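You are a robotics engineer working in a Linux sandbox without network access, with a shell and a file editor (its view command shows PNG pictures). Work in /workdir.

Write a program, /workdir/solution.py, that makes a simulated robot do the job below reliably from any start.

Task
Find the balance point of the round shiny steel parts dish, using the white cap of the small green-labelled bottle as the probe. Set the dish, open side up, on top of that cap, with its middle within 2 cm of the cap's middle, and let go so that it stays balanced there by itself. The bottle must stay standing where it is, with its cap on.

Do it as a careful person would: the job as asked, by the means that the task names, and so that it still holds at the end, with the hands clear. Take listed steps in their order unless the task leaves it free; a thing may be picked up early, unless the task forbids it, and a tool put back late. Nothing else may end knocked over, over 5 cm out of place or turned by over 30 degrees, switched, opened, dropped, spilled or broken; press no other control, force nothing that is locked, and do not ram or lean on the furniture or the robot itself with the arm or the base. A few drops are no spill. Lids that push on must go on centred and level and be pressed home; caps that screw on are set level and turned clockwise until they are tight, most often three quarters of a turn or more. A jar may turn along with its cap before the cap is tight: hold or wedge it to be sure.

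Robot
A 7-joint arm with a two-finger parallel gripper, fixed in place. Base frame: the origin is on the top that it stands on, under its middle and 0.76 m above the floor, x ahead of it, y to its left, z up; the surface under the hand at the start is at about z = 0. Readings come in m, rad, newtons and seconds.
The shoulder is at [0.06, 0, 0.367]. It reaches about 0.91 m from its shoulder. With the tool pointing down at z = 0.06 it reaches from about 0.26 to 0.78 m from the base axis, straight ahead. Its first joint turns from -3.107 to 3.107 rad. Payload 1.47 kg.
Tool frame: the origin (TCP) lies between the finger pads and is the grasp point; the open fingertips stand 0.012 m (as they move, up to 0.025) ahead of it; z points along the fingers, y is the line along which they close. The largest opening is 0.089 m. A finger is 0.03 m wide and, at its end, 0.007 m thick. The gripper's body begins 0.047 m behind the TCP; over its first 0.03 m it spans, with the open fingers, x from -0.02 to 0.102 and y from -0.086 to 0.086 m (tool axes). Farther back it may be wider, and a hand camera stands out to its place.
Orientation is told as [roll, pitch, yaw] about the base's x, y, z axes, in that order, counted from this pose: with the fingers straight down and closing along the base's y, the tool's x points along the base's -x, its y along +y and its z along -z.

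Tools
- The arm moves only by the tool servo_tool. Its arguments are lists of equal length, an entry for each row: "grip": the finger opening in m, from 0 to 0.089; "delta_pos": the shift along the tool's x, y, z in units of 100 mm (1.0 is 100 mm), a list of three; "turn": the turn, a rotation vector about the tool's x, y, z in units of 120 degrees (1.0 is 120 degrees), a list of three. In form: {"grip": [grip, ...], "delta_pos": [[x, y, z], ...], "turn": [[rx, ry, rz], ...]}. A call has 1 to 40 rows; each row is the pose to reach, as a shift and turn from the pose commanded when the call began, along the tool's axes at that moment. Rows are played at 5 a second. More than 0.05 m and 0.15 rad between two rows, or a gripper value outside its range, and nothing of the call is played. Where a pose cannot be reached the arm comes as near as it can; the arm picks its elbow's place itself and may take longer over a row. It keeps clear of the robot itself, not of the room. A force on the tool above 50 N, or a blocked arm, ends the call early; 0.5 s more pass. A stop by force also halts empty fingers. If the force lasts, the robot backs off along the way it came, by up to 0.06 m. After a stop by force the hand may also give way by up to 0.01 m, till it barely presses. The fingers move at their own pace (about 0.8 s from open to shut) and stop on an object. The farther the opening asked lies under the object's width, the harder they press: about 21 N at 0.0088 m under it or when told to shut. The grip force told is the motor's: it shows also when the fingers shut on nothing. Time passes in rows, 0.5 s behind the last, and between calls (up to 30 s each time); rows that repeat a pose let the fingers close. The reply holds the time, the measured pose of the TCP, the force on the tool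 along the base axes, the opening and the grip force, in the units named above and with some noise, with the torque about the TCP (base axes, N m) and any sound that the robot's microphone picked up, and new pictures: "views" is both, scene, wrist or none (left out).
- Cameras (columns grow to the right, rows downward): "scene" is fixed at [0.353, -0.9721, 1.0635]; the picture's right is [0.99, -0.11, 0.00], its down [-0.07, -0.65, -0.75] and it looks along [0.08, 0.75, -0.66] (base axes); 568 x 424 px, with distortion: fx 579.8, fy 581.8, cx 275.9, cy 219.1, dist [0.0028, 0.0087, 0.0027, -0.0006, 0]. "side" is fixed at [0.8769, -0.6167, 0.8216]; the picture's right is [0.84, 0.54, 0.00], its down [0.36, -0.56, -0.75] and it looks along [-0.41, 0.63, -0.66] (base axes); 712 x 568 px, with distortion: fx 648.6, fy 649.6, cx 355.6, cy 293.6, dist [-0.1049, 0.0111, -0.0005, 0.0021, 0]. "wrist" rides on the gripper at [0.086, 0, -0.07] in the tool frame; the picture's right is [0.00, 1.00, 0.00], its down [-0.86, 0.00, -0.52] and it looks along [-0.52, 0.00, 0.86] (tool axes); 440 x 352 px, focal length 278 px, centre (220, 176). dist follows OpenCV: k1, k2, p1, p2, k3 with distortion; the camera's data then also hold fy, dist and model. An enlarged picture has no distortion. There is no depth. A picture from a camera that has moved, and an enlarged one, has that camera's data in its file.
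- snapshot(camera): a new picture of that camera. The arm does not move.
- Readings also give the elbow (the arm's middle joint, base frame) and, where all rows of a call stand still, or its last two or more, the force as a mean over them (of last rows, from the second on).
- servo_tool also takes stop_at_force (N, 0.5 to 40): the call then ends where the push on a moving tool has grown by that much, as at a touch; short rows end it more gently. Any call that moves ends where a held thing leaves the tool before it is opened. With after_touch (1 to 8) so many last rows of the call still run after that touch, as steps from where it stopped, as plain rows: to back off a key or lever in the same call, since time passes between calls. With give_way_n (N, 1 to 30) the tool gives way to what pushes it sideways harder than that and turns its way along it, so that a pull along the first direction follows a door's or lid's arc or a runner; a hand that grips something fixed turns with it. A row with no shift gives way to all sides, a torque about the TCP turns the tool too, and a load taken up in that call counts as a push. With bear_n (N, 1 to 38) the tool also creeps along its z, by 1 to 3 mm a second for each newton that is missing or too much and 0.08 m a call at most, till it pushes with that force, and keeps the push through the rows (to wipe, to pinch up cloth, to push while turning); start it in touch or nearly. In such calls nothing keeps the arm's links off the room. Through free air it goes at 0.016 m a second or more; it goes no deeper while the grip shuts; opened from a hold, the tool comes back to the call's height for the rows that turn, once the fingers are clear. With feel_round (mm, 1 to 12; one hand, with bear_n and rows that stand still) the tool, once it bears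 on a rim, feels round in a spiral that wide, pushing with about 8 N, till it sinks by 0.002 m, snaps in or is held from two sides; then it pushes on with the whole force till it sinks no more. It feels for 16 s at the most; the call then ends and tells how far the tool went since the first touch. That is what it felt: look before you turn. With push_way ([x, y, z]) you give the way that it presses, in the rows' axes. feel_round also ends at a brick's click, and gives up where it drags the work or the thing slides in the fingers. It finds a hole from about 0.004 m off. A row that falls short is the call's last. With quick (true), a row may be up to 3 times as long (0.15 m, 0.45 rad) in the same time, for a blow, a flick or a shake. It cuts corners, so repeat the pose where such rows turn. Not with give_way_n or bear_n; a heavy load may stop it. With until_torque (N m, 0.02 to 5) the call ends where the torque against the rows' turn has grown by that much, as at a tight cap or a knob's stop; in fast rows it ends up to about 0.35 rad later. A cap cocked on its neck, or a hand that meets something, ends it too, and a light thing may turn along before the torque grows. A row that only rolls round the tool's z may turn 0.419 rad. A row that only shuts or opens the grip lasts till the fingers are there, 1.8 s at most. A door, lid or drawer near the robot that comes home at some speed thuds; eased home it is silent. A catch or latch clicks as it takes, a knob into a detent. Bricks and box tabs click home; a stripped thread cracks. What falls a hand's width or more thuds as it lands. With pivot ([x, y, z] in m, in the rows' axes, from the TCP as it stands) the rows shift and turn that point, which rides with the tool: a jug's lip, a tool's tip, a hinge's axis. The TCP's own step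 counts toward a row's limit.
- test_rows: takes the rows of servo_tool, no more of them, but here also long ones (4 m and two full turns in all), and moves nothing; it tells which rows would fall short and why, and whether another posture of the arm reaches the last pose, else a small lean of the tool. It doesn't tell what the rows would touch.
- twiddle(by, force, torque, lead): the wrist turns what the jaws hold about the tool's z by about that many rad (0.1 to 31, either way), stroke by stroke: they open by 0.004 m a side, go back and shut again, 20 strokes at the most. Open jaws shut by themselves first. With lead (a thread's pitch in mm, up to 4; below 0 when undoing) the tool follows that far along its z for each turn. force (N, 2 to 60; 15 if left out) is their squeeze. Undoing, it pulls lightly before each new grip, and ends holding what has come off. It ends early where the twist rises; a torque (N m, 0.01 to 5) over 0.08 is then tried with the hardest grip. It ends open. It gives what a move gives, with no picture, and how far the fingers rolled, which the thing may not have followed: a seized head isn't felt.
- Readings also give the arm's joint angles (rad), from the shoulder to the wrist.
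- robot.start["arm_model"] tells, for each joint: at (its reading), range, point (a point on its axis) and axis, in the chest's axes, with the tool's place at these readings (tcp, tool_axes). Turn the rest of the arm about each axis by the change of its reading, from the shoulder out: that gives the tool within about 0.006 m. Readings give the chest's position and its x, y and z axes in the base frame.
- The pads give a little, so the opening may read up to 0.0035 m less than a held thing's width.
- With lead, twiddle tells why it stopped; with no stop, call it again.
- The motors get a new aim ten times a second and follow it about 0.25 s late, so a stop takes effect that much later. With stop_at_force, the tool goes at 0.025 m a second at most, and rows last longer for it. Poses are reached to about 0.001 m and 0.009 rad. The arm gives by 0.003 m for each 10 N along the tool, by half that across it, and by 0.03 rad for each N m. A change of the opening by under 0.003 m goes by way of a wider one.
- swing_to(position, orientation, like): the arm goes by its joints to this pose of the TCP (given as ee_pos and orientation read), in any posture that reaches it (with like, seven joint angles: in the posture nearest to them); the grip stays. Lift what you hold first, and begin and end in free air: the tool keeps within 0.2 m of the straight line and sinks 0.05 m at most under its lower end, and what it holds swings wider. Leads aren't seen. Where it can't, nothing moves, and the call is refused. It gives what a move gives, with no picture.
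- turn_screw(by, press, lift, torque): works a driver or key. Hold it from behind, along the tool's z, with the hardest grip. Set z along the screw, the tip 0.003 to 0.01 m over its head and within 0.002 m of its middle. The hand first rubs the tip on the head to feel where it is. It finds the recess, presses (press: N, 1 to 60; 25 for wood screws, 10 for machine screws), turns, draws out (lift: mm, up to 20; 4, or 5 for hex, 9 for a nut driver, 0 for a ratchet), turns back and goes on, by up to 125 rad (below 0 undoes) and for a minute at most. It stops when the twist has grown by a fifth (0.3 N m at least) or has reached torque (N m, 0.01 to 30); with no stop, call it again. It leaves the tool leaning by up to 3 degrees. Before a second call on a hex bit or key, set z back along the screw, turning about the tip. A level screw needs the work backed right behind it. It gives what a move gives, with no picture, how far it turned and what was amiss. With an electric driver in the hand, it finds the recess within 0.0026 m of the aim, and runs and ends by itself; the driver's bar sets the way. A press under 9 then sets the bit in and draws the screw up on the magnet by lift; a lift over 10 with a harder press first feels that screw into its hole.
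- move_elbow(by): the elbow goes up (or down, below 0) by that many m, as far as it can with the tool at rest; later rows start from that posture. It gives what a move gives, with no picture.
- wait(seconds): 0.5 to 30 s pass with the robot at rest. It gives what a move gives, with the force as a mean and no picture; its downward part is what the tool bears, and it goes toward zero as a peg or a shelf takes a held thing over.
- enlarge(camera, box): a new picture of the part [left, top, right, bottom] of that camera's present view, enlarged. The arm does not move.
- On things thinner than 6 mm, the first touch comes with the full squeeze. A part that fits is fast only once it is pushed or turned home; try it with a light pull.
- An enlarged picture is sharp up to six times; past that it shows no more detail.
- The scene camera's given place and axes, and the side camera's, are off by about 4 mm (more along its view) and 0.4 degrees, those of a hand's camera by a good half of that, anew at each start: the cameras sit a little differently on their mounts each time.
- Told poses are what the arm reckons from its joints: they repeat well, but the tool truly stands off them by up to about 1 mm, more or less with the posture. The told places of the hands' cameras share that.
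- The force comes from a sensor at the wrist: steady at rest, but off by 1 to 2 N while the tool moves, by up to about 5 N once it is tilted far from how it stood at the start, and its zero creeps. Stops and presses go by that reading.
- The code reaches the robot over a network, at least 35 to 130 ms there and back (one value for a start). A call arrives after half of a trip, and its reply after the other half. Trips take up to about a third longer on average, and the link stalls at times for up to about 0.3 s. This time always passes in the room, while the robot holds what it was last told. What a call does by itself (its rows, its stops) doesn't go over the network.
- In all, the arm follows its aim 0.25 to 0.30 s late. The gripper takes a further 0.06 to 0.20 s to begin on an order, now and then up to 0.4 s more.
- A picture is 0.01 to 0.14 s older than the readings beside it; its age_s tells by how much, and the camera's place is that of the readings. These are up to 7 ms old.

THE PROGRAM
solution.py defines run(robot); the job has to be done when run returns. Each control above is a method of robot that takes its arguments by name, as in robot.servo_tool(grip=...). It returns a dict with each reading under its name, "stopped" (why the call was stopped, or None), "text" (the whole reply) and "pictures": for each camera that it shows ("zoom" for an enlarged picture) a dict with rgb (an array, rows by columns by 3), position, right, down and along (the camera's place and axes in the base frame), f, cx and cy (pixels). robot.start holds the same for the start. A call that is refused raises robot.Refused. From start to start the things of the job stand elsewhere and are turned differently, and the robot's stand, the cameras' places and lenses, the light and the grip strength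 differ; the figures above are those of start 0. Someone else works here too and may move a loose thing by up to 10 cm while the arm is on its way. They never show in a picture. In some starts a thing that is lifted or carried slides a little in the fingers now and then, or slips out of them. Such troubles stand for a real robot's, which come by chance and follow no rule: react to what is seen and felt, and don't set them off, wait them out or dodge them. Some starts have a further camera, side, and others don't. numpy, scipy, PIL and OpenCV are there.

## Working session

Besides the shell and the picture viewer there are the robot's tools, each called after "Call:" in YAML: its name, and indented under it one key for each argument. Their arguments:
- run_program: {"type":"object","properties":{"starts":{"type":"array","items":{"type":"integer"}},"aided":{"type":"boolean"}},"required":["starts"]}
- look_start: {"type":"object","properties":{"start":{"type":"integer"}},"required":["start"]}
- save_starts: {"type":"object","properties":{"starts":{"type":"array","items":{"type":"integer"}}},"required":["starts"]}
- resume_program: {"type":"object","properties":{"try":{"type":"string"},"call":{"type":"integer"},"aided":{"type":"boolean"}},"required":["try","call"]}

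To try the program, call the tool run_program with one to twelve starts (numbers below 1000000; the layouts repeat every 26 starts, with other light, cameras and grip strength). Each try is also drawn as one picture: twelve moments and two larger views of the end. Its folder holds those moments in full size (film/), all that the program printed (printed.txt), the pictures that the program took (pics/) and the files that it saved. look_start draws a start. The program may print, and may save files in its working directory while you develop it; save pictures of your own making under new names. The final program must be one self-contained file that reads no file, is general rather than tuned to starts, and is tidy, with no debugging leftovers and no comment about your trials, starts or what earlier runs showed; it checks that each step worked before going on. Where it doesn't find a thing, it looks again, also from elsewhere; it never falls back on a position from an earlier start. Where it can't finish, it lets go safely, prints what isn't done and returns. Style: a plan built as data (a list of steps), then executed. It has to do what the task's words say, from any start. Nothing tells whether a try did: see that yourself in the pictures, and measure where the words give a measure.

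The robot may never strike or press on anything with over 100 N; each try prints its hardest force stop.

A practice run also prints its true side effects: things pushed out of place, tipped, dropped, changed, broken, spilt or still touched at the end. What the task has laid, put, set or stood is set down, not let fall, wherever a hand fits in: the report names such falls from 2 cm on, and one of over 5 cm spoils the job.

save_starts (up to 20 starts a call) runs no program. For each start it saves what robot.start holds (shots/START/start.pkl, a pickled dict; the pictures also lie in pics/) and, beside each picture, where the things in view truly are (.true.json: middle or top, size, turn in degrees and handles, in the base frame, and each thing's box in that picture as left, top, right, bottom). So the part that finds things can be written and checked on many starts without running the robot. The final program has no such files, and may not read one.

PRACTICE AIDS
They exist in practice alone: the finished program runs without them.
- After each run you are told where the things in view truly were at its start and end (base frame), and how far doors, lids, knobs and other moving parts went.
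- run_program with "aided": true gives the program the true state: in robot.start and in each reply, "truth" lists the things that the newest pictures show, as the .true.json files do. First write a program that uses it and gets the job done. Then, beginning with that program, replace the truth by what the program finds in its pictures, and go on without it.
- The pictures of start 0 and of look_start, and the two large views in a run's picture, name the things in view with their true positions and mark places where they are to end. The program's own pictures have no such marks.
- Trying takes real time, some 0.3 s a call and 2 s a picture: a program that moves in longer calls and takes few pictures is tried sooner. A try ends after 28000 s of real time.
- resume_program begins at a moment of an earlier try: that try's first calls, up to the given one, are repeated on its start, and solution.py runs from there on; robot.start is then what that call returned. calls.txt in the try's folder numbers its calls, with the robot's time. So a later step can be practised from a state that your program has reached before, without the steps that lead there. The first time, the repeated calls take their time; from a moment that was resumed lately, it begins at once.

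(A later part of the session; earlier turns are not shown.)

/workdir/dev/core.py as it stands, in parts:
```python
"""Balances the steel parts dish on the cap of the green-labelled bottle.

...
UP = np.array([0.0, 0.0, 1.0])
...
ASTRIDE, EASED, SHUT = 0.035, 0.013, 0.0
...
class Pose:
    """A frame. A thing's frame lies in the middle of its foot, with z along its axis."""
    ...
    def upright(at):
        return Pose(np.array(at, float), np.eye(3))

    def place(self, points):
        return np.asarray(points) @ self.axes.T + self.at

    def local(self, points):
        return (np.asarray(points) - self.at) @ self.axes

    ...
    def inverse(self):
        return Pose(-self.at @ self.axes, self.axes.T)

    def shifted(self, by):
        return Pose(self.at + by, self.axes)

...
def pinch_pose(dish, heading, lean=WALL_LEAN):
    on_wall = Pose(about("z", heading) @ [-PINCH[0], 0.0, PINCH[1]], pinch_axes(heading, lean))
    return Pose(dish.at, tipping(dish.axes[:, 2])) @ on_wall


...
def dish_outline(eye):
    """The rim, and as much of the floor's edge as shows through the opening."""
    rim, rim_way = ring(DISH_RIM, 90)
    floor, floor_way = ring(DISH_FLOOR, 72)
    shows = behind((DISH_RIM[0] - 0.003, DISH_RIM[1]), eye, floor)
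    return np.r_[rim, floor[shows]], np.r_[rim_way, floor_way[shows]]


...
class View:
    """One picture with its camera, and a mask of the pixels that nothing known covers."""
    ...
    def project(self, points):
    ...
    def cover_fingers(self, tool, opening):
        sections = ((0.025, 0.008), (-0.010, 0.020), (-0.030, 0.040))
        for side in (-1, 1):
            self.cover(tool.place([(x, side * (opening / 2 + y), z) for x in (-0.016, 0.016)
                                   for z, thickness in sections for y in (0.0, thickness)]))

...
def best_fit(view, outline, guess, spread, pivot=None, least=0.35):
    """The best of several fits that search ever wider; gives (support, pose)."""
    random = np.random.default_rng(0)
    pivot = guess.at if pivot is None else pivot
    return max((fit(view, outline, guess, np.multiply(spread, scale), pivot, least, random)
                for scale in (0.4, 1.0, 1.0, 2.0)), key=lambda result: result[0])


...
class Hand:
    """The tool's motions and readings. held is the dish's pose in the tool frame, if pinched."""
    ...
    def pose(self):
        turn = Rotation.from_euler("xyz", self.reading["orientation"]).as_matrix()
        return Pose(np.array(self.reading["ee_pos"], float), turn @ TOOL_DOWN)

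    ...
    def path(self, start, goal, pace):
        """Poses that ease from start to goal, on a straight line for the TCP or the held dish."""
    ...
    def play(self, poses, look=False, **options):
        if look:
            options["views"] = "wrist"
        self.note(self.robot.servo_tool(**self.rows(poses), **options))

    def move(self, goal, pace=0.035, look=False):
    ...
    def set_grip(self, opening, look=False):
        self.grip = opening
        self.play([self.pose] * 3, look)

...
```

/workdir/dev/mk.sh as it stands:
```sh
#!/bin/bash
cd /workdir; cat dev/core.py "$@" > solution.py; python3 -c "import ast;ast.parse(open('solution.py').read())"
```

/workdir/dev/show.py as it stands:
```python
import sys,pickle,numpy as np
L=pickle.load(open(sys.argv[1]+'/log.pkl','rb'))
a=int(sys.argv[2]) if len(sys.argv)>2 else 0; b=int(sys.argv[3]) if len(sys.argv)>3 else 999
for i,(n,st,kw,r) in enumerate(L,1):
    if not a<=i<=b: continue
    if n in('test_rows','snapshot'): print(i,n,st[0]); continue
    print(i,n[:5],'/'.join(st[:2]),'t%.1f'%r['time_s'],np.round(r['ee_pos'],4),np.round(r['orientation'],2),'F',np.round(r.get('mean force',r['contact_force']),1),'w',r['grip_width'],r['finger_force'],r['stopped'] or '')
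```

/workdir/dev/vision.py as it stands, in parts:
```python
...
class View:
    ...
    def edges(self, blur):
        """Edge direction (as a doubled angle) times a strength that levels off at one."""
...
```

```bash
cd /workdir && python3 - <<'EOF'
import pickle,glob
for d in sorted(glob.glob('runs/00[3-6]_*')):
    try: L=pickle.load(open(d+'/log.pkl','rb'))
    except Exception as e: continue
    out=[];prev=None
    for r in L:
        if 'ee_pos' not in r: continue
        if r['grip_width']<0.011 and len(out)<6:
            out.append('z%.2f w%.1f f%.0f Fz%.1f dt%.1f'%(r['ee_pos'][2],r['grip_width']*1000,r['finger_force'],r['contact_force'][2],r['time_s']-prev))
        prev=r['time_s']
    print(d[5:],' | '.join(out))
EOF
```

```text
003_start0 
005_start24 z0.04 w5.9 f28 Fz0.5 dt4.1 | z0.08 w5.9 f28 Fz-2.8 dt4.2 | z0.39 w5.9 f28 Fz-2.9 dt6.7 | z0.20 w5.9 f28 Fz-2.2 dt3.9 | z0.19 w5.9 f28 Fz-2.7 dt2.2 | z0.17 w5.9 f28 Fz-2.8 dt4.1
006_start1 z0.04 w6.0 f23 Fz0.0 dt1.5 | z0.07 w6.0 f23 Fz-2.8 dt1.7 | z0.20 w6.0 f23 Fz-3.0 dt2.3 | z0.20 w6.0 f23 Fz-2.9 dt3.5 | z0.18 w6.0 f23 Fz-2.8 dt3.4 | z0.17 w6.0 f22 Fz-2.7 dt1.5
006_start12 z0.04 w6.0 f21 Fz0.0 dt1.5 | z0.07 w6.0 f21 Fz-3.1 dt1.6 | z0.20 w6.0 f20 Fz-2.9 dt2.2 | z0.20 w6.0 f21 Fz-2.6 dt3.5 | z0.18 w6.0 f21 Fz-2.7 dt2.0 | z0.17 w6.0 f21 Fz-2.7 dt1.4
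006_start14 z0.04 w6.0 f27 Fz0.1 dt1.4 | z0.07 w6.0 f27 Fz-3.1 dt1.6 | z0.19 w0.0 f22 Fz0.0 dt2.1
006_start18 z0.04 w6.1 f28 Fz-0.8 dt1.4 | z0.07 w6.1 f28 Fz-3.9 dt1.4 | z0.20 w6.1 f28 Fz-3.8 dt2.2 | z0.20 w6.1 f28 Fz-3.6 dt3.6 | z0.18 w6.1 f28 Fz-3.9 dt4.3 | z0.17 w6.1 f28 Fz-4.0 dt1.4
006_start19 z0.04 w5.2 f27 Fz0.2 dt1.4 | z0.07 w5.2 f27 Fz-2.9 dt1.6 | z0.20 w5.2 f27 Fz-2.7 dt2.3 | z0.20 w5.2 f27 Fz-2.9 dt2.0 | z0.18 w5.2 f27 Fz-3.1 dt2.1 | z0.17 w5.2 f27 Fz-3.1 dt1.4
006_start2 z0.04 w0.0 f23 Fz-0.2 dt1.4 | z0.07 w0.0 f22 Fz-0.1 dt1.4 | z0.20 w0.0 f24 Fz0.1 dt2.3
006_start20 z0.04 w4.5 f20 Fz0.1 dt1.4 | z0.07 w4.5 f19 Fz-2.5 dt1.4 | z0.20 w4.5 f20 Fz-2.7 dt2.3 | z0.20 w4.5 f20 Fz-2.6 dt2.1 | z0.18 w3.2 f18 Fz-2.5 dt2.2 | z0.17 w3.2 f18 Fz-2.4 dt1.3
006_start22 z0.04 w6.0 f22 Fz-0.3 dt1.4 | z0.07 w6.0 f22 Fz-3.0 dt1.7 | z0.20 w6.0 f22 Fz-2.8 dt2.3 | z0.20 w6.0 f22 Fz-3.0 dt3.1 | z0.18 w6.0 f22 Fz-2.7 dt2.2 | z0.17 w6.0 f22 Fz-2.9 dt1.5
006_start3 z0.04 w0.0 f23 Fz-0.1 dt1.5 | z0.07 w0.0 f23 Fz-0.3 dt1.6 | z0.20 w0.0 f23 Fz-0.2 dt2.2
006_start5 z0.04 w5.9 f24 Fz0.2 dt2.2 | z0.07 w5.9 f24 Fz-3.1 dt1.7 | z0.20 w5.9 f24 Fz-3.4 dt3.0 | z0.20 w5.9 f24 Fz-3.2 dt3.5 | z0.18 w5.9 f24 Fz-3.0 dt2.1 | z0.17 w5.9 f24 Fz-2.9 dt1.3
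006_start6 z0.04 w5.9 f28 Fz0.0 dt1.6 | z0.07 w5.9 f28 Fz-3.0 dt1.5 | z0.20 w5.9 f28 Fz-2.9 dt2.3 | z0.20 w5.9 f28 Fz-3.2 dt2.9 | z0.18 w5.9 f27 Fz-2.8 dt2.2 | z0.17 w5.9 f28 Fz-2.8 dt2.3
006_start7 z0.04 w6.0 f27 Fz0.3 dt1.4 | z0.07 w6.0 f28 Fz-3.3 dt1.4 | z0.20 w6.0 f28 Fz-3.0 dt2.2 | z0.20 w6.0 f29 Fz-2.9 dt3.4 | z0.18 w6.0 f28 Fz-3.3 dt2.1 | z0.17 w6.0 f28 Fz-2.8 dt1.4
```

```bash
cd /workdir && cat > dev/exp1.py <<'EOF'


def run(robot):
    hand = Hand(robot)
    def rep(tag):
        r = hand.reading
        t = [x for x in r.get('truth', []) if x['name'] == 'steel parts dish']
        s = ''
        if t:
            s = '%s tilt %s' % (np.round(1000 * hand.pose.local(np.array(t[0]['centre'])), 0), t[0]['tilt'])
        print(tag, 't%.1f z%.3f w%.1f f%.0f' % (r['time_s'], r['ee_pos'][2], 1000 * r['grip_width'], r['finger_force']), r['contact_force'][2], r['torque'][1], s, r['stopped'] or '')
    hand.set_grip(SHUT, True); rep('shut')
    hand.move(hand.pose.shifted(0.03 * UP), 0.012, look=True); rep('lift')
    for i in range(4):
        hand.play([hand.pose] * 5, True); rep('hold')
    for i in range(9):
        hand.move(hand.pose.shifted(0.015 * UP), 0.012, look=True); rep('up')
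        if not hand.on_wall: break
    for i in range(3):
        hand.play([hand.pose] * 5, True); rep('hold')
EOF
dev/mk.sh dev/exp1.py
```

```text
(no output)
```

Call:
resume_program:
  try: "008_start42"
  call: 13
  aided: true

```text
start 42: the program ran to its end; ended at 43 s after 12 calls; force stops 0; side effects: none; picture: runs/009_start42/film.png
truly, at the start (base frame, m): steel parts dish middle [0.8, 0.015, 0.021], turned 0.0 degrees; lid middle [0.433, 0.004, 0.114], turned -130.0 degrees; lid middle [0.55, -0.29, 0.21], turned 10.0 degrees; flux cleaner bottle middle [0.433, 0.004, 0.059], turned -130.0 degrees; water bottle middle [0.55, -0.29, 0.107], turned 10.0 degrees; screen heating plate plug middle [0.42, -0.172, 0.012], turned 0.0 degrees; screen heating plate cord middle [0.418, -0.266, 0.012]; battery charging dock plug middle [0.28, -0.172, 0.012], turned 0.0 degrees; dock switch middle [0.352, -0.281, 0.023], turned to -12.0 degrees (shut -12.0, open 12.0); battery charging dock cord middle [0.281, -0.227, 0.016]; battery charging dock middle [0.285, -0.28, 0.01], turned 0.0 degrees; screen heating plate middle [0.35, -0.405, 0.038], turned 0.0 degrees; screw tub middle [0.669, -0.289, 0.016], turned 0.0 degrees
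truly, at the end (base frame, m): steel parts dish middle [0.805, 0.016, 0.021], turned 0.0 degrees; lid middle [0.433, 0.004, 0.114], turned -130.0 degrees; vacuum laminator plug middle [0.745, -0.175, 0.012], turned 0.0 degrees; socket block lead middle [0.818, -0.213, 0.005]; phone charger middle [0.883, -0.215, 0.054], turned 0.0 degrees; socket block middle [0.883, -0.214, 0.016], turned 0.0 degrees; flux cleaner bottle middle [0.433, 0.004, 0.059], turned -130.0 degrees; vacuum laminator cord middle [0.733, -0.289, 0.01]; charging plug middle [0.945, -0.201, 0.003], turned 95.0 degrees; screw tub middle [0.669, -0.289, 0.016], turned 0.0 degrees; spray pump middle [0.823, -0.315, 0.164], slid to -0.0 (shut 0.0, open 0.006); alcohol spray bottle middle [0.823, -0.315, 0.075], turned 0.0 degrees; water bottle middle [0.55, -0.29, 0.107], turned 10.0 degrees; lid middle [0.55, -0.29, 0.21], turned 10.0 degrees; screen heating plate plug middle [0.42, -0.172, 0.012], turned 0.0 degrees; wire spool middle [0.894, -0.325, 0.005], turned -1.0 degrees
truly, parts that move: dock switch turns from -12 (shut) to 12 (open) degrees: -12 at the start, -12 to -12 on the way, -12 at the end; spray pump slides from 0 (shut) to 6 (open) mm: -0 at the start, -0 to -0 on the way, -0 at the end
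shut t26.4 z0.039 w6.0 f28 -0.4 -0.05 [ 1. 61. 42.] tilt 0 
lift t28.1 z0.070 w6.0 f28 -3.4 0.2 [ 0. 60. 41.] tilt 0 
hold t29.7 z0.070 w6.0 f28 -3.5 0.21 [ 0. 60. 41.] tilt 0 
hold t31.4 z0.070 w6.0 f28 -3.1 0.21 [ 0. 60. 41.] tilt 1 
hold t33.0 z0.070 w6.0 f28 -2.9 0.19 [ 0. 60. 41.] tilt 1 
hold t34.7 z0.070 w6.0 f28 -2.8 0.2 [ 0. 60. 41.] tilt 1 
up t35.9 z0.084 w6.0 f28 -3.3 0.2 [ 1. 61. 42.] tilt 1 
up t37.2 z0.100 w6.0 f28 -3.0 0.15 [ 0. 60. 42.] tilt 1 
up t38.4 z0.115 w0.0 f21 -0.1 0.03 [ -0.  38. 114.] tilt 0 
hold t39.4 z0.115 w0.0 f23 -0.2 -0.03 [ -1.  38. 114.] tilt 0 stopped in row 2: the held thing left the tool; the commanded pose is now the measured one
hold t41.1 z0.115 w0.0 f24 0.0 -0.02 [ -1.  38. 114.] tilt 0 
hold t42.7 z0.115 w0.0 f23 -0.2 -0.01 [ -0.  38. 114.] tilt 0
```

```bash
cd /workdir && python3 dev/show.py runs/008_start45 17 50 | cut -c1-150; python3 dev/show.py runs/008_start51 17 50 | cut -c1-150; python3 dev/show.py runs/008_start46 30 50 | cut -c1-150
```

```text
17 servo carry/move t29.4 [0.5754 0.0973 0.202 ] [ 0.36 -0.01 -1.92] F [-0.2  0.7 -2.7] w 0.006 20.9 
18 servo centre/move t31.2 [0.5716 0.0965 0.1777] [ 0.34  0.   -1.92] F [-0.2  0.1 -3. ] w 0.006 20.9 
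19 servo centre/move t32.5 [0.5659 0.0989 0.1849] [ 0.34  0.02 -1.92] F [-0.2  0.2 -3.1] w 0.006 20.2 
20 wait set_down/support_force t33.9 [0.5661 0.0988 0.1849] [ 0.34  0.02 -1.92] F [-0.2  0.1 -3.2] w 0.006 20.5 
21 servo set_down/feel_along t38.1 [0.5661 0.0986 0.1672] [ 0.34  0.02 -1.92] F [-0.2  0.5 -2.9] w 0.006 20.3 
22 wait set_down/support_force t39.2 [0.5658 0.0988 0.1672] [ 0.34  0.02 -1.92] F [-0.2  0.3 -3.1] w 0.006 20.0 
23 servo set_down/play t40.0 [0.5667 0.0994 0.1658] [ 0.34  0.02 -1.92] F [-0.1  0.3 -3.3] w 0.006 20.9 
24 wait set_down/support_force t41.0 [0.5669 0.0994 0.1661] [ 0.34  0.02 -1.92] F [-0.2  0.2 -3.1] w 0.006 21.1 
25 servo set_down/play t41.8 [0.5668 0.0994 0.1661] [ 0.34  0.02 -1.92] F [-0.1  0.3 -3.1] w 0.006 20.4 
26 wait set_down/support_force t42.9 [0.5669 0.0994 0.1661] [ 0.34  0.02 -1.92] F [-0.1  0.2 -3.2] w 0.006 21.3 
27 servo set_down/play t43.7 [0.5665 0.0995 0.1651] [ 0.34  0.02 -1.92] F [ 0.   0.1 -3.4] w 0.006 20.7 
28 wait set_down/support_force t44.7 [0.5665 0.0995 0.1652] [ 0.34  0.02 -1.92] F [-0.1  0.3 -3.2] w 0.006 20.9 
29 servo survey/rise t45.9 [0.5666 0.0995 0.2001] [ 0.34  0.02 -1.92] F [-0.1  0.1 -3. ] w 0.006 20.9 
30 snapshot survey
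31 snapshot survey
32 snapshot survey
33 test_rows measure_cap
34 servo measure_cap/rise t48.5 [0.5662 0.0992 0.2899] [ 0.34  0.02 -1.92] F [-0.2  0.3 -3.2] w 0.006 20.3 
35 servo measure_cap/move t50.5 [0.6788 0.0792 0.2891] [ 0.33  0.02 -1.92] F [-0.3  0.1 -3.4] w 0.006 20.6 
36 servo lift/move t52.5 [0.679  0.079  0.3197] [ 0.33  0.02 -1.92] F [-0.4  0.3 -3. ] w 0.006 20.5 
37 servo carry/move t55.9 [0.5767 0.096  0.2032] [ 0.36 -0.01 -1.93] F [-0.3  0.3 -3.2] w 0.006 20.8 
38 servo centre/move t57.7 [0.5737 0.0946 0.1757] [ 0.36 -0.01 -1.93] F [-0.1  0.3 -3. ] w 0.006 20.9 
39 wait set_down/support_force t59.1 [0.5737 0.0947 0.1759] [ 0.36 -0.01 -1.93] F [-0.2  0.4 -3.1] w 0.006 21.0 
40 servo set_down/feel_along t62.8 [0.574  0.0954 0.1629] [ 0.36 -0.01 -1.93] F [-0.3  0.6 -2.7] w 0.006 21.1 stopped in row 16: the force on the tool
41 wait set_down/support_force t63.9 [0.5741 0.0954 0.1629] [ 0.36 -0.01 -1.93] F [-0.3  0.3 -2.8] w 0.006 20.4 
42 servo set_down/play t64.7 [0.5744 0.0948 0.1627] [ 0.36 -0.01 -1.93] F [-0.5  0.7 -1.4] w 0.006 20.8 
43 wait set_down/support_force t65.7 [0.5742 0.095  0.1626] [ 0.36 -0.01 -1.93] F [-0.8  0.7 -1. ] w 0.006 21.3 
44 snapshot set_down
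45 servo try_balance/set_grip t68.3 [0.5741 0.0949 0.1616] [ 0.35 -0.   -1.93] F [-0.3  0.5 -0.3] w 0.0128 0.1 
46 servo withdraw/set_grip t70.1 [0.5738 0.0957 0.1618] [ 0.35 -0.   -1.93] F [-0.3  0.4 -0.2] w 0.0348 0.0 
47 servo withdraw/move t72.1 [0.5547 0.1028 0.2183] [ 0.35 -0.   -1.93] F [-0.2  0.7 -0.5] w 0.0348 0.0 
48 servo confirm/move t73.5 [0.554  0.1032 0.2777] [ 0.35 -0.   -1.93] F [ 0.1  0.5 -0.4] w 0.0348 0.1 
49 wait confirm t76.1 [0.554  0.1031 0.2775] [ 0.35 -0.01 -1.93] F [-0.1  0.5 -0.4] w 0.0348 0.0 
50 snapshot confirm
17 servo carry/move t28.3 [0.4915 0.1051 0.2049] [ 0.36 -0.   -2.36] F [ 0.1 -0.3 -3.4] w 0.0061 27.4 
18 servo centre/move t30.0 [0.492  0.105  0.1821] [ 0.37 -0.01 -2.36] F [ 0.  -0.3 -3. ] w 0.0061 28.2 
19 servo centre/move t31.4 [0.4889 0.1112 0.1883] [ 0.35 -0.02 -2.36] F [ 0.1 -0.4 -3.1] w 0.0061 27.5 
20 wait set_down/support_force t32.8 [0.4889 0.1113 0.1884] [ 0.35 -0.02 -2.36] F [ 0.  -0.4 -3.2] w 0.0061 27.5 
21 servo set_down/feel_along t37.0 [0.4897 0.1116 0.1731] [ 0.35 -0.01 -2.36] F [ 0.  -0.6 -2.1] w 0.0061 27.7 stopped in row 18: the force on the too
22 wait set_down/support_force t38.0 [0.4896 0.1116 0.1731] [ 0.35 -0.01 -2.36] F [ 0.1 -0.6 -2.1] w 0.0061 27.8 
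23 snapshot set_down
24 servo try_balance/set_grip t39.8 [0.4896 0.1116 0.173 ] [ 0.35 -0.01 -2.36] F [ 0.1 -0.4 -0.5] w 0.0128 0.1 
25 servo withdraw/set_grip t41.7 [0.4896 0.1117 0.173 ] [ 0.35 -0.01 -2.36] F [ 0.  -0.4 -0.2] w 0.0348 0.1 
26 servo withdraw/move t43.7 [0.4752 0.127  0.2294] [ 0.35 -0.01 -2.36] F [ 0.1 -0.5 -0.3] w 0.0348 0.0 
27 servo confirm/move t45.1 [0.4753 0.1264 0.2892] [ 0.36 -0.01 -2.36] F [ 0.1 -0.4 -0.4] w 0.0348 0.1 
28 wait confirm t47.6 [0.4754 0.1263 0.289 ] [ 0.35 -0.01 -2.36] F [ 0.  -0.4 -0.3] w 0.0348 0.1 
29 snapshot confirm
30 servo carry/move t59.8 [0.5544 0.1283 0.2001] [ 0.36 -0.01 -2.35] F [ 0.1 -0.5 -2.7] w 0.0048 26.6 
31 servo centre/move t61.6 [0.5522 0.1287 0.1749] [ 0.37 -0.   -2.35] F [-0.2 -0.4 -2.8] w 0.0048 26.9 
32 servo centre/move t63.1 [0.5507 0.1322 0.1793] [ 0.35 -0.02 -2.35] F [-0.1  0.1 -2.9] w 0.0048 27.0 
33 wait set_down/support_force t64.6 [0.5508 0.1327 0.1794] [ 0.36 -0.02 -2.35] F [ 0.   0.2 -3. ] w 0.0048 27.4 
34 servo set_down/feel_along t68.8 [0.5518 0.1327 0.1619] [ 0.36 -0.02 -2.35] F [ 0.  -0.2 -1.2] w 0.0048 27.4 
35 wait set_down/support_force t70.0 [0.5516 0.1326 0.1618] [ 0.36 -0.02 -2.35] F [-0.2 -0.2 -1.2] w 0.0048 27.6 
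36 snapshot set_down
37 servo try_balance/set_grip t71.9 [0.5516 0.1326 0.1617] [ 0.36 -0.02 -2.35] F [-0.1 -0.2 -0.2] w 0.0127 0.1 
38 servo withdraw/set_grip t73.8 [0.5516 0.1327 0.1617] [ 0.36 -0.02 -2.35] F [ 0.1 -0.2  0. ] w 0.0348 0.0 
39 servo withdraw/move t75.8 [0.5375 0.1477 0.2177] [ 0.36 -0.02 -2.35] F [ 0.  -0.1 -0.1] w 0.0348 0.0 
40 servo confirm/move t77.3 [0.5374 0.1475 0.2783] [ 0.36 -0.02 -2.35] F [-0.1 -0.2 -0.1] w 0.0348 0.1 
41 wait confirm t79.9 [0.5374 0.1475 0.278 ] [ 0.36 -0.02 -2.35] F [-0.1  0.  -0.1] w 0.0348 0.2 
42 snapshot confirm
```

```bash
cd /workdir && ls runs/008_start45/pics/*wrist.png runs/008_start46/pics/*wrist.png | tr '\n' ' '
```

```text
runs/008_start45/pics/000_wrist.png runs/008_start45/pics/004_wrist.png runs/008_start45/pics/008_wrist.png runs/008_start45/pics/009_wrist.png runs/008_start45/pics/013_wrist.png runs/008_start45/pics/015_wrist.png runs/008_start45/pics/016_wrist.png runs/008_start45/pics/019_wrist.png runs/008_start45/pics/021_wrist.png runs/008_start45/pics/023_wrist.png runs/008_start45/pics/024_wrist.png runs/008_start45/pics/037_wrist.png runs/008_start45/pics/042_wrist.png runs/008_start45/pics/043_wrist.png runs/008_start45/pics/045_wrist.png runs/008_start45/pics/046_wrist.png runs/008_start45/pics/054_wrist.png runs/008_start45/pics/055_wrist.png runs/008_start45/pics/062_wrist.png runs/008_start46/pics/000_wrist.png runs/008_start46/pics/003_wrist.png runs/008_start46/pics/007_wrist.png runs/008_start46/pics/008_wrist.png runs/008_start46/pics/012_wrist.png runs/008_start46/pics/014_wrist.png runs/008_start46/pics/015_wrist.png runs/008_start46/pics/018_wrist.png runs/008_start46/pics/026_wrist.png runs/008_start46/pics/030_wrist.png runs/008_start46/pics/031_wrist.png runs/008_start46/pics/032_wrist.png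 runs/008_start46/pics/035_wrist.png runs/008_start46/pics/038_wrist.png runs/008_start46/pics/039_wrist.png runs/008_start46/pics/040_wrist.png runs/008_start46/pics/046_wrist.png runs/008_start46/pics/047_wrist.png runs/008_start46/pics/053_wrist.png 
```

```bash
cd /workdir && cat runs/008_start45/pics/023_wrist.json; echo; cat dev/ov.py; cat dev/common.py
```

```text
{"position": [0.5779, 0.1849, 0.2449], "right": [0.8855, -0.3205, 0.3365], "down": [-0.4542, -0.7495, 0.4815], "along": [0.0979, -0.5792, -0.8093], "f": 278.2, "cx": 220.0, "cy": 176.0, "age_s": 0.042}
import pickle,numpy as np,cv2
from PIL import Image
from scipy.optimize import least_squares
L=pickle.load(open('runs/003_start0/log.pkl','rb'))
def proj(p,X):
    d=X-p['position']; z=d@p['along']
    return np.stack([p['cx']+p['f']*(d@p['right'])/z,p['cy']+p['f']*(d@p['down'])/z],-1)
def circ(c,r,z,n=200):
    a=np.linspace(0,2*np.pi,n,endpoint=False); return np.stack([c[0]+r*np.cos(a),c[1]+r*np.sin(a),np.full(n,z)],-1)
p=L[0]['pictures']['zoom']
def fit(p,pts,f,x0):
    def res(x):
        u=proj(p,f(x)); return [np.min(np.linalg.norm(u-q,axis=1)) for q in np.array(pts)]
    s=least_squares(res,x0,diff_step=1e-3,x_scale=0.01); print(s.x,np.round(s.fun,1)); return s.x
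rim=[(280,96),(90,245),(569,330),(370,487),(150,128),(480,180),(500,456),(200,433)]
x=fit(p,rim,lambda x:circ(x[:2],x[2],0.042,4000),[0.8,0.015,0.075])
fl=[(270,178),(112,305),(509,375),(400,213),(160,210),(480,290)]
y=fit(p,fl,lambda y:circ(x[:2],y[0],y[1],4000),[0.06,0.004])
im=p['rgb'].copy()
for r,z in [(x[2],0.042),(y[0],y[1]),(0.06,0)]:
    for u in proj(p,circ(x[:2],r,z,100)): cv2.circle(im,tuple(np.round(u).astype(int)),1,(255,0,0),-1)
q=L[1]['pictures']['zoom']
cap=[(1048-720,56),(987-720,98),(1105-720,94),(1045-720,136)]
c=fit(q,cap,lambda x:circ(x[:2],x[2],0.122,4000),[0.392,-0.058,0.014])
im2=q['rgb'].copy()
for r,z in [(c[2],0.122),(0.014,0.106),(0.023,0.0),(0.023,0.01),(0.023,0.08),(0.023,0.087)]:
    for u in proj(q,circ(c[:2],r,z,50)): cv2.circle(im2,tuple(np.round(u).astype(int)),1,(255,0,0),-1)
W=Image.new('RGB',(1424,680)); W.paste(Image.fromarray(im),(0,0)); W.paste(Image.fromarray(im2),(712,0)); W.save('/tmp/a.png')
import sys,pickle,json,glob,time; sys.path.insert(0,'dev')
import numpy as np
def things(r):
    d=[t for t in r['truth'] if t['name']=='steel parts dish']
    b=[t['centre'][:2] for t in r['truth'] if t['name']=='flux cleaner bottle' or (t['name']=='lid' and abs(t['size'][0]-.028)<.001)]
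    return (np.array(d[0]['centre'])-[0,0,0.021] if d else None),(d[0]['tilt'] if d else None),(np.array(b[0]) if b else None)
```

```bash
cd /workdir && cat > dev/held.py <<'EOF'
import sys,json,glob,pickle,importlib.util,numpy as np,cv2
from PIL import Image
spec=importlib.util.spec_from_file_location('core','/workdir/dev/core.py'); C=importlib.util.module_from_spec(spec); sys.modules['core']=C; spec.loader.exec_module(C)
from scipy.spatial.transform import Rotation
def load(png):
    p=json.load(open(png[:-4]+'.json')); p['rgb']=np.array(Image.open(png).convert('RGB')); return p
def tool_of(r): return C.Pose(np.array(r['ee_pos'],float),Rotation.from_euler('xyz',r['orientation']).as_matrix()@C.TOOL_DOWN)
def frames(d):
    """(step, tool, width, png) for each wrist picture of a run"""
    L=pickle.load(open(d+'/log.pkl','rb')); pngs=sorted(glob.glob(d+'/pics/*_wrist.png'))[1:]
    out=[];last=None
    for i,(n,st,kw,r) in enumerate(L,1):
        if 'ee_pos' in r: last=r
        if kw.get('views')=='wrist' or kw.get('camera')=='wrist':
            out.append((i,'/'.join(st[:2]),tool_of(last),last['grip_width'],pngs[len(out)]))
    return out
def view_of(tool,w,png):
    v=C.View(load(png)); v.cover_fingers(tool,w); return v
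def draw(v,pts,im,col,s=2):
    for u in v.project(pts): cv2.circle(im,tuple(np.round((u+0.5)*s-0.5).astype(int)),1,col,-1)
EOF
cat > /tmp/t.py <<'EOF'
import sys; sys.path.insert(0,'/workdir/dev')
from held import *
ims=[]
for s in (45,46,51,40,47):
    d=f'runs/008_start{s}'; held=None
    for i,st,tool,w,png in frames(d):
        if w>0.014 or w<0.001: held=None; continue
        if held is None: held=C.pinch_pose(C.Pose.upright([0,0,0]),0).inverse()
        v=view_of(tool,w,png)
        sup,dish=C.best_fit(v,C.dish_outline,tool@held,(0.004,0.004,0.004,0.07,0.07,0),tool.at)
        held=tool.inverse()@dish
        print(s,i,st,png[-13:-10],'sup %.2f'%sup,np.round(held.at*1000,1),np.round(held.axes[:,2],3),'z %.4f tilt %.3f'%(dish.at[2],dish.tilt))
        if s==45 and len(ims)<4:
            im=cv2.resize(v.rgb.astype(np.uint8),None,fx=2,fy=2,interpolation=cv2.INTER_CUBIC)
            draw(v,dish.place(C.dish_outline(dish.local(v.eye))[0]),im,(255,0,0)); ims.append(im)
Image.fromarray(np.vstack([np.hstack(ims[:2]),np.hstack(ims[2:])])).save('/tmp/a.png')
EOF
python3 /tmp/t.py
```

```text
45 15 lift/move 019 sup 0.81 [-1.4 51.5 64.6] [-0.005  0.347 -0.938] z 0.0263 tilt 0.016
45 17 carry/move 021 sup 0.74 [-2.1 54.3 68.7] [ 0.008  0.342 -0.94 ] z 0.1565 tilt 0.017
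45 18 centre/move 023 sup 0.74 [-3.1 57.9 74.3] [ 0.009  0.335 -0.942] z 0.1273 tilt 0.005
45 19 centre/move 024 sup 0.73 [-2.9 56.9 73.4] [ 0.003  0.332 -0.943] z 0.1344 tilt 0.015
45 30 survey/look_at_held 037 sup 0.73 [-2.5 54.1 68.9] [ 0.01   0.345 -0.938] z 0.1530 tilt 0.017
45 35 measure_cap/move 042 sup 0.75 [-0.9 51.8 65.1] [-0.008  0.347 -0.938] z 0.2444 tilt 0.033
45 36 lift/move 043 sup 0.75 [-0.9 51.4 65.2] [-0.007  0.345 -0.938] z 0.2747 tilt 0.034
45 37 carry/move 045 sup 0.75 [-0.9 51.5 65.2] [-0.009  0.347 -0.938] z 0.1601 tilt 0.001
45 38 centre/move 046 sup 0.74 [-2.1 53.4 68.2] [ 0.004  0.338 -0.941] z 0.1304 tilt 0.016
45 44 set_down/off_centre 054 sup 0.73 [-2.1 53.8 67.9] [ 0.001  0.334 -0.943] z 0.1180 tilt 0.021
45 45 try_balance/set_grip 055 sup 0.77 [-0.9 51.2 63.6] [-0.013  0.343 -0.939] z 0.1197 tilt 0.011
46 15 lift/move 018 sup 0.77 [-4.  47.3 77.3] [-0.005  0.409 -0.913] z 0.0144 tilt 0.077
46 28 lift/move 035 sup 0.80 [-4.2 52.8 65.9] [-0.     0.354 -0.935] z 0.0261 tilt 0.019
46 30 carry/move 038 sup 0.84 [-2.  48.8 61.6] [-0.023  0.364 -0.931] z 0.1600 tilt 0.015
46 31 centre/move 039 sup 0.83 [-4.7 55.3 71.6] [-0.014  0.341 -0.94 ] z 0.1282 tilt 0.025
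46 32 centre/move 040 sup 0.84 [-4.2 55.2 71. ] [-0.014  0.345 -0.939] z 0.1318 tilt 0.009
46 36 set_down/off_centre 046 sup 0.84 [-4.  54.4 70.4] [-0.017  0.343 -0.939] z 0.1151 tilt 0.009
46 37 try_balance/set_grip 047 sup 0.83 [-7.1 60.9 77.9] [ 0.01   0.338 -0.941] z 0.1102 tilt 0.034
51 15 lift/move 017 sup 0.77 [-0.1 55.9 70.9] [ 0.004  0.349 -0.937] z 0.0220 tilt 0.012
51 17 carry/move 020 sup 0.81 [ 0.6 52.8 74.2] [-0.006  0.361 -0.933] z 0.1539 tilt 0.011
51 18 centre/move 021 sup 0.81 [-0.3 55.3 79.9] [-0.012  0.352 -0.936] z 0.1276 tilt 0.011
51 19 centre/move 022 sup 0.81 [-0.  55.6 79.9] [-0.015  0.349 -0.937] z 0.1327 tilt 0.002
51 23 set_down/off_centre 028 sup 0.82 [-0.1 55.5 79.2] [-0.012  0.35  -0.937] z 0.1180 tilt 0.004
51 24 try_balance/set_grip 029 sup 0.81 [ 0.5 52.8 74. ] [-0.02   0.343 -0.939] z 0.1219 tilt 0.007
40 15 lift/move 019 sup 0.76 [ 3.5 51.5 57.8] [-0.002  0.347 -0.938] z 0.0330 tilt 0.013
40 17 carry/move 022 sup 0.67 [ 3.5 50.3 56.6] [-0.001  0.357 -0.934] z 0.1603 tilt 0.015
40 18 centre/move 024 sup 0.68 [ 3.6 50.7 56.4] [-0.001  0.355 -0.935] z 0.1325 tilt 0.004
40 24 set_down/off_centre 031 sup 0.67 [ 3.  50.9 56.6] [-0.001  0.353 -0.936] z 0.1262 tilt 0.003
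40 25 try_balance/set_grip 032 sup 0.68 [ 3.  50.8 56.6] [-0.005  0.359 -0.933] z 0.1260 tilt 0.007
47 15 lift/move 019 sup 0.79 [ 0.5 52.8 62.4] [ 0.003  0.346 -0.938] z 0.0297 tilt 0.004
47 17 carry/move 022 sup 0.67 [ 1.2 51.7 61.1] [ 0.001  0.353 -0.936] z 0.1595 tilt 0.010
47 18 centre/move 023 sup 0.69 [ 1.  51.6 61.2] [ 0.     0.358 -0.934] z 0.1318 tilt 0.008
47 24 set_down/off_centre 031 sup 0.70 [ 1.1 52.2 61.4] [ 0.002  0.353 -0.936] z 0.1219 tilt 0.013
47 25 try_balance/set_grip 032 sup 0.68 [ 1.  52.1 60.1] [-0.006  0.36  -0.933] z 0.1217 tilt 0.004
```

View /tmp/a.png

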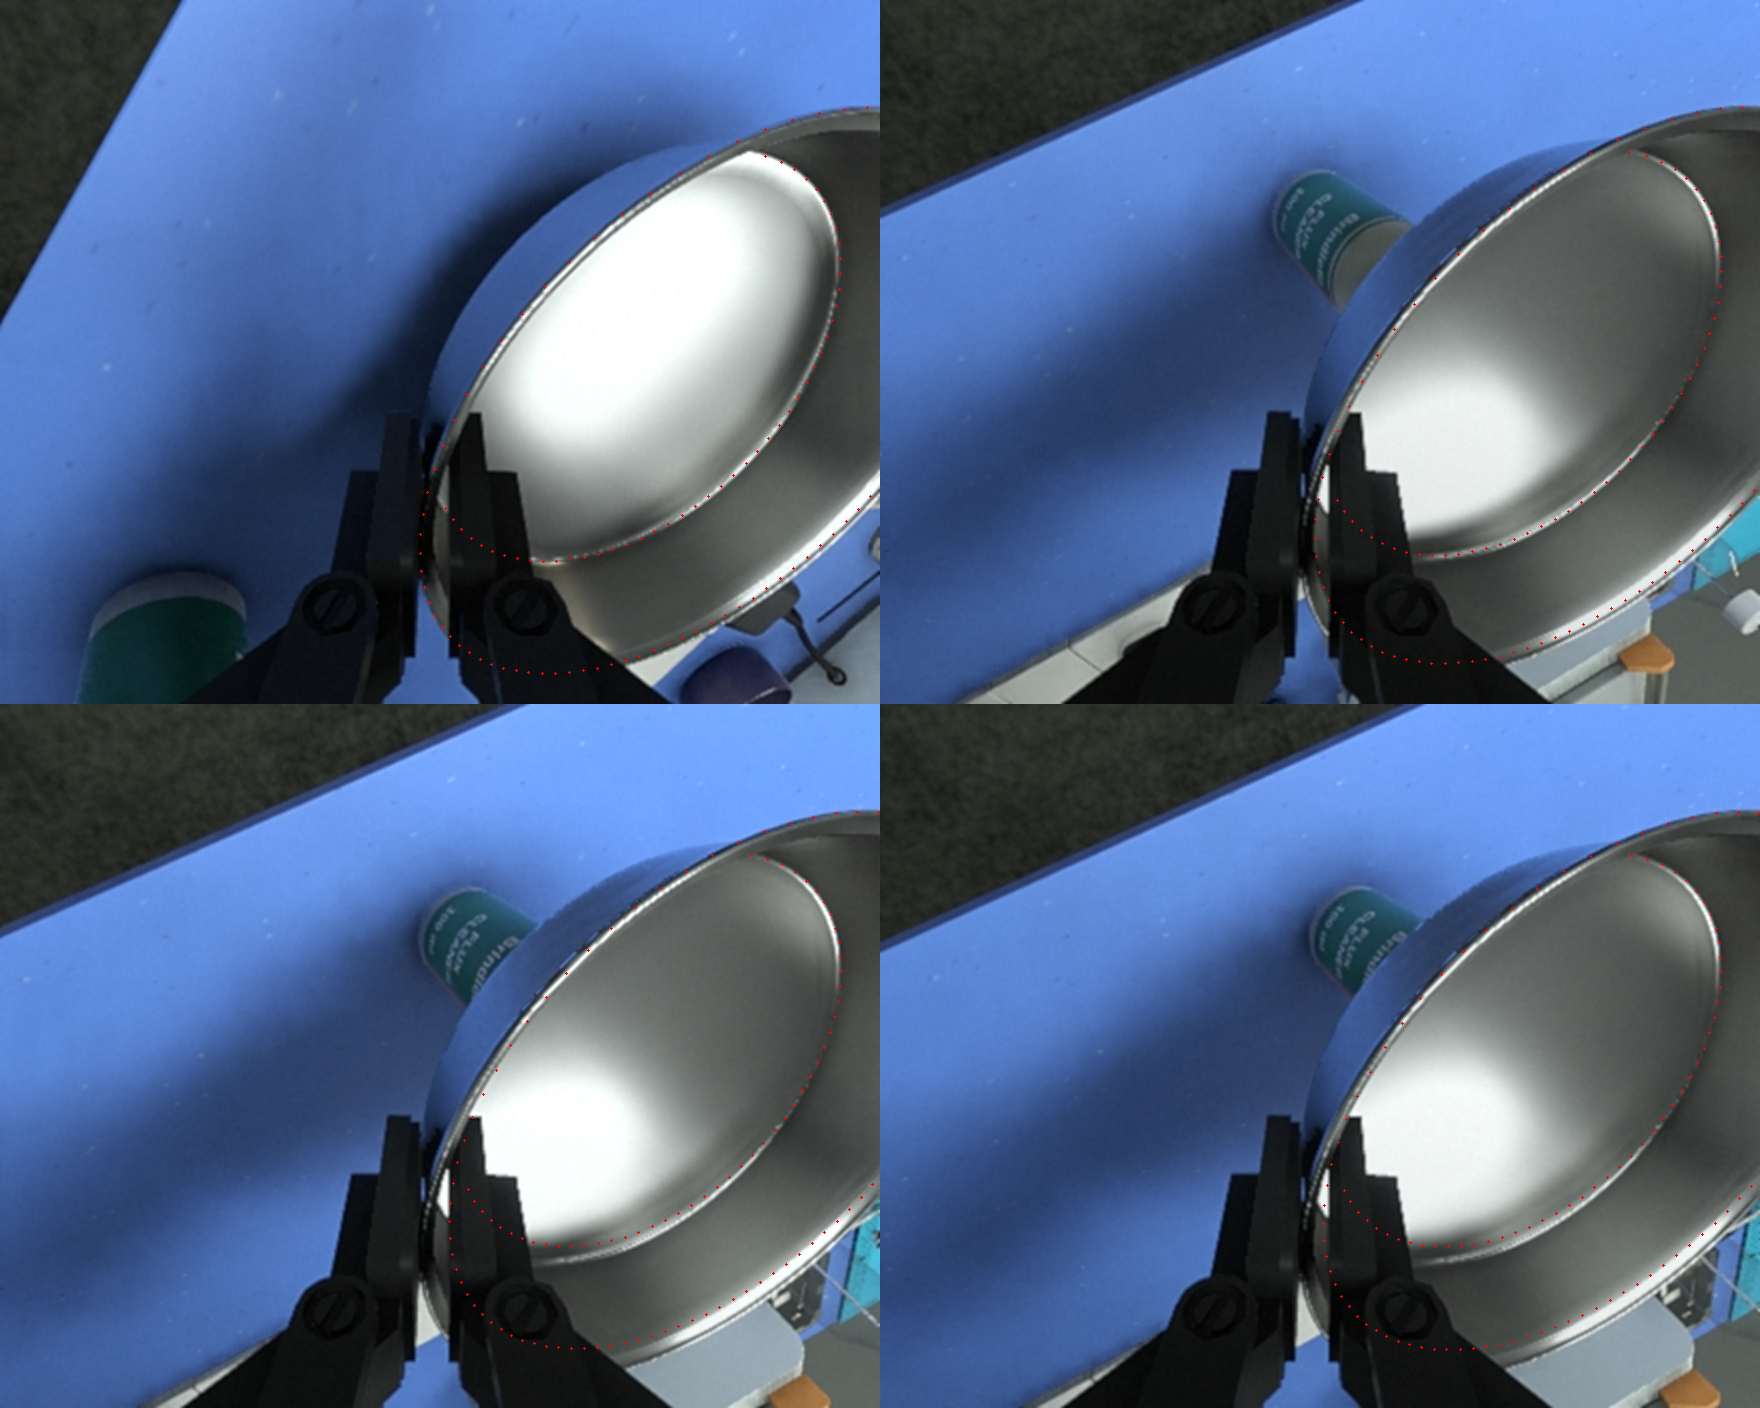

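```bash
cd /workdir && nproc && python3 - <<'EOF'
import pickle,glob,sys
sys.path.insert(0,'dev')
from held import *
D=[]
for d in sorted(glob.glob('runs/00[56]_*')):
    for r in pickle.load(open(d+'/log.pkl','rb')):
        if 'ee_pos' not in r or 'wrist' not in (r.get('pictures') or {}): continue
        t=[x for x in r.get('truth',[]) if x['name']=='steel parts dish']
        if not t or not 0.002<r['grip_width']<0.014: continue
        p=dict(r['pictures']['wrist'])
        D.append(dict(name=d[5:],pic=p,tool=tool_of(r),w=r['grip_width'],centre=np.array(t[0]['centre']),tilt=t[0]['tilt']))
print(len(D))
END={40:(.381,.108),41:(.472,-.032),42:(.432,.003),43:(.376,.063),44:(.308,-.067),45:(.641,.07),46:(.602,.082),47:(.418,.07),48:(.381,.132),49:(.406,.069),50:(.389,.072),51:(.542,.058)}
for s,e in END.items():
    F=frames(f'runs/008_start{s}')
    k=max(j for j,f in enumerate(F) if f[1].startswith('set_down'))
    i,st,tool,w,png=F[k]
    centre=np.array([*e,0.1425]); loc=tool.local(centre)
    for f in F[k-(3 if s!=45 else 9):k+2]:
        if not 0.002<f[3]<0.014 or (s in(51,) and f[1].startswith(('lift','carry'))): continue
        D.append(dict(name=f'008_{s}_{f[0]}',pic=load(f[4]),tool=f[2],w=f[3],centre=f[2].place(loc),tilt=None))
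print(len(D))
for x in D: x['tool']=(x['tool'].at,x['tool'].axes)
pickle.dump(D,open('dev/heldset.pkl','wb'))
EOF
cat > dev/t_held.py <<'EOF'
import sys; sys.path.insert(0,'/workdir/dev')
from held import *
from multiprocessing import Pool
cv2.setNumThreads(1)
D=pickle.load(open('/workdir/dev/heldset.pkl','rb'))
def one(a):
    k,fn=a; x=D[k]; tool=C.Pose(*x['tool'])
    v=C.View(x['pic']); v.cover_fingers(tool,x['w'])
    guess=tool@C.pinch_pose(C.Pose.upright([0,0,0]),0).inverse()
    sup,dish=fn(v,guess,tool)
    return [*(1000*(dish.place([0,0,0.021])-x['centre'])@tool.axes),sup,dish.tilt,1000*np.linalg.norm((dish.place([0,0,0.021])-x['centre'])[:2]),1000*(dish.place([0,0,0.021])-x['centre'])[2]]
def default(v,guess,tool): return C.best_fit(v,C.dish_outline,guess,(0.004,0.004,0.004,0.07,0.07,0),tool.at)
def test(fn=default,label='',verbose=False):
    with Pool(4) as p: E=np.array(p.map(one,[(k,fn) for k in range(len(D))]))
    print(label,'mean',np.round(E[:,:3].mean(0),1),'sd',np.round(E[:,:3].std(0),1),'horiz rms %.1f max %.1f'%(np.sqrt((E[:,5]**2).mean()),E[:,5].max()),'vert sd %.1f min %.1f max %.1f'%(E[:,6].std(),E[:,6].min(),E[:,6].max()),'sup min %.2f mean %.2f'%(E[:,3].min(),E[:,3].mean()),flush=True)
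    if verbose:
        for x,e in zip(D,E):
            if e[5]>3.5 or abs(e[6])>5: print('   ',x['name'],np.round(e,2))
    return E
if __name__=='__main__': test(verbose=True)
EOF
time OMP_NUM_THREADS=1 python3 dev/t_held.py
```

```text
2
62
127
 mean [ 0.2 -0.1 -0.2] sd [1.9 2.1 3.3] horiz rms 3.5 max 13.7 vert sd 2.6 min -11.1 max 5.5 sup min 0.62 mean 0.74
    005_start24 [ 0.79  2.63  3.32  0.76  0.01  3.69 -2.22]
    005_start24 [ 0.95  2.71  2.74  0.78  0.02  3.61 -1.65]
    005_start24 [ 0.95  2.58  3.4   0.77  0.02  3.71 -2.31]
    006_start1 [-0.94  3.3   2.84  0.79  0.02  4.18 -1.53]
    006_start12 [ 0.34  2.51  4.16  0.76  0.01  3.79 -3.05]
    006_start14 [-1.2   3.71  1.9   0.79  0.01  4.31 -0.51]
    006_start18 [-3.87  0.46  0.52  0.71  0.    3.91 -0.33]
    006_start18 [-3.03 -1.47 -1.42  0.68  0.02  3.57  0.8 ]
    006_start18 [-2.79 -2.3  -0.88  0.71  0.01  3.72  0.06]
    006_start19 [ 0.16 -5.07 -2.34  0.73  0.02  5.57  0.44]
    006_start19 [-0.12 -4.91 -2.39  0.75  0.03  5.42  0.61]
    006_start20 [ 1.64 -3.95 -6.07  0.72  0.04  6.    4.38]
    006_start5 [ 4.16  1.96  1.53  0.8   0.01  4.79 -0.77]
    006_start5 [ 3.69  2.26  2.86  0.8   0.01  4.82 -1.92]
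    006_start5 [ 3.53  0.8   1.64  0.8   0.01  3.77 -1.24]
    006_start5 [ 3.47  2.98  3.87  0.78  0.01  5.39 -2.62]
    006_start5 [ 3.15  2.77  3.8   0.78  0.01  5.02 -2.62]
    006_start5 [ 3.8   3.18  3.4   0.8   0.01  5.63 -2.1 ]
    006_start6 [ 0.25  3.56  2.42  0.72  0.    4.17 -1.1 ]
    006_start7 [-0.06  4.2   2.84  0.79  0.02  4.92 -1.24]
    006_start7 [ 0.91  3.08  1.83  0.78  0.01  3.64 -0.65]
    006_start7 [ 1.11  3.09  2.1   0.79  0.    3.79 -0.92]
    006_start7 [ 0.96  3.46  2.46  0.79  0.01  4.21 -1.1 ]
    008_40_15 [ 4.12 -1.72 -4.69  0.76  0.01  5.22  3.83]
    008_40_17 [ 4.07 -2.69 -5.65  0.67  0.01  6.03  4.4 ]
    008_40_18 [ 4.34 -2.42 -6.13  0.68  0.    6.2   4.89]
    008_40_24 [ 3.63 -2.33 -5.91  0.67  0.    5.61  4.69]
    008_41_75 [-1.3  -2.79 -3.8   0.79  0.02  4.11  2.64]
    008_41_77 [-1.47 -2.43 -2.93  0.69  0.01  3.63  1.87]
    008_42_74 [ 1.05 -4.44 -7.19  0.66  0.03  6.77  5.16]
    008_42_81 [ 0.39 -2.6  -5.46  0.66  0.01  4.49  4.08]
    008_44_33 [ 0.7  -1.21 -6.27  0.78  0.01  3.32  5.5 ]
    008_44_35 [ 0.92 -3.49 -5.11  0.7   0.04  5.13  3.59]
    008_44_42 [ 0.73 -3.16 -5.19  0.68  0.01  4.92  3.63]
    008_45_17 [-1.96  1.77  4.95  0.74  0.02  3.92 -4.01]
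    008_45_18 [-1.98  1.62  4.37  0.74  0.01  3.58 -3.58]
    008_45_19 [-2.19  1.58  4.56  0.74  0.02  3.67 -3.82]
    008_45_38 [-2.56  0.99  4.89  0.74  0.02  3.7  -4.21]
    008_46_30 [-2.39 -3.09 -0.4   0.84  0.01  3.86 -0.71]
    008_46_31 [-2.63 -2.85  0.    0.83  0.02  3.74 -1.03]
    008_46_32 [-4.16  2.31  8.43  0.84  0.01  6.68 -7.02]
    008_46_36 [-4.08  1.57  7.79  0.84  0.01  5.95 -6.66]
    008_46_37 [ -6.48   7.27  14.73   0.83   0.03  13.73 -11.11]
    008_48_17 [ 3.41 -0.3  -4.13  0.66  0.01  3.77  3.81]
    008_48_18 [ 3.61 -0.3  -4.1   0.69  0.    3.97  3.77]
    008_48_24 [ 3.07 -0.48 -4.11  0.71  0.01  3.6   3.69]
    008_49_15 [ 1.88 -2.94 -3.43  0.78  0.01  4.34  2.25]
    008_49_17 [ 2.24 -2.8  -3.81  0.66  0.01  4.53  2.63]
    008_49_18 [ 1.97 -2.96 -3.9   0.67  0.01  4.61  2.58]
    008_49_24 [ 2.05 -1.91 -3.32  0.68  0.01  3.62  2.4 ]
    008_51_18 [-0.48  3.03  5.73  0.81  0.01  4.92 -4.24]
    008_51_19 [-0.18  3.07  5.33  0.81  0.01  4.73 -3.93]
    008_51_23 [-0.19  3.02  4.81  0.82  0.    4.51 -3.46]
real	0m13.939s
user	0m25.082s
sys	0m2.155s
```

```bash
cd /workdir && cat > /tmp/t.py <<'EOF'
import sys; sys.path.insert(0,'/workdir/dev')
from t_held import *
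names=['008_45_18','008_46_37','008_40_18','008_51_18']
ims=[]
for x in D:
    if x['name'] in names:
        tool=C.Pose(*x['tool']); v=C.View(x['pic']); v.cover_fingers(tool,x['w'])
        im=v.rgb.copy(); e=np.linalg.norm(v.edges[0],axis=2)
        im[v.free<.5]*=0.6; im[v.free<.5,0]+=40
        a=np.hstack([im[30:,180:],np.dstack([255*e]*3)[30:,180:]]).clip(0,255).astype(np.uint8)
        ims.append(cv2.resize(a,None,fx=1.8,fy=1.8,interpolation=cv2.INTER_CUBIC))
Image.fromarray(np.vstack([np.hstack(ims[:2]),np.hstack(ims[2:])])).save('/tmp/a.png')
EOF
python3 /tmp/t.py
```

```text
(no output)
```

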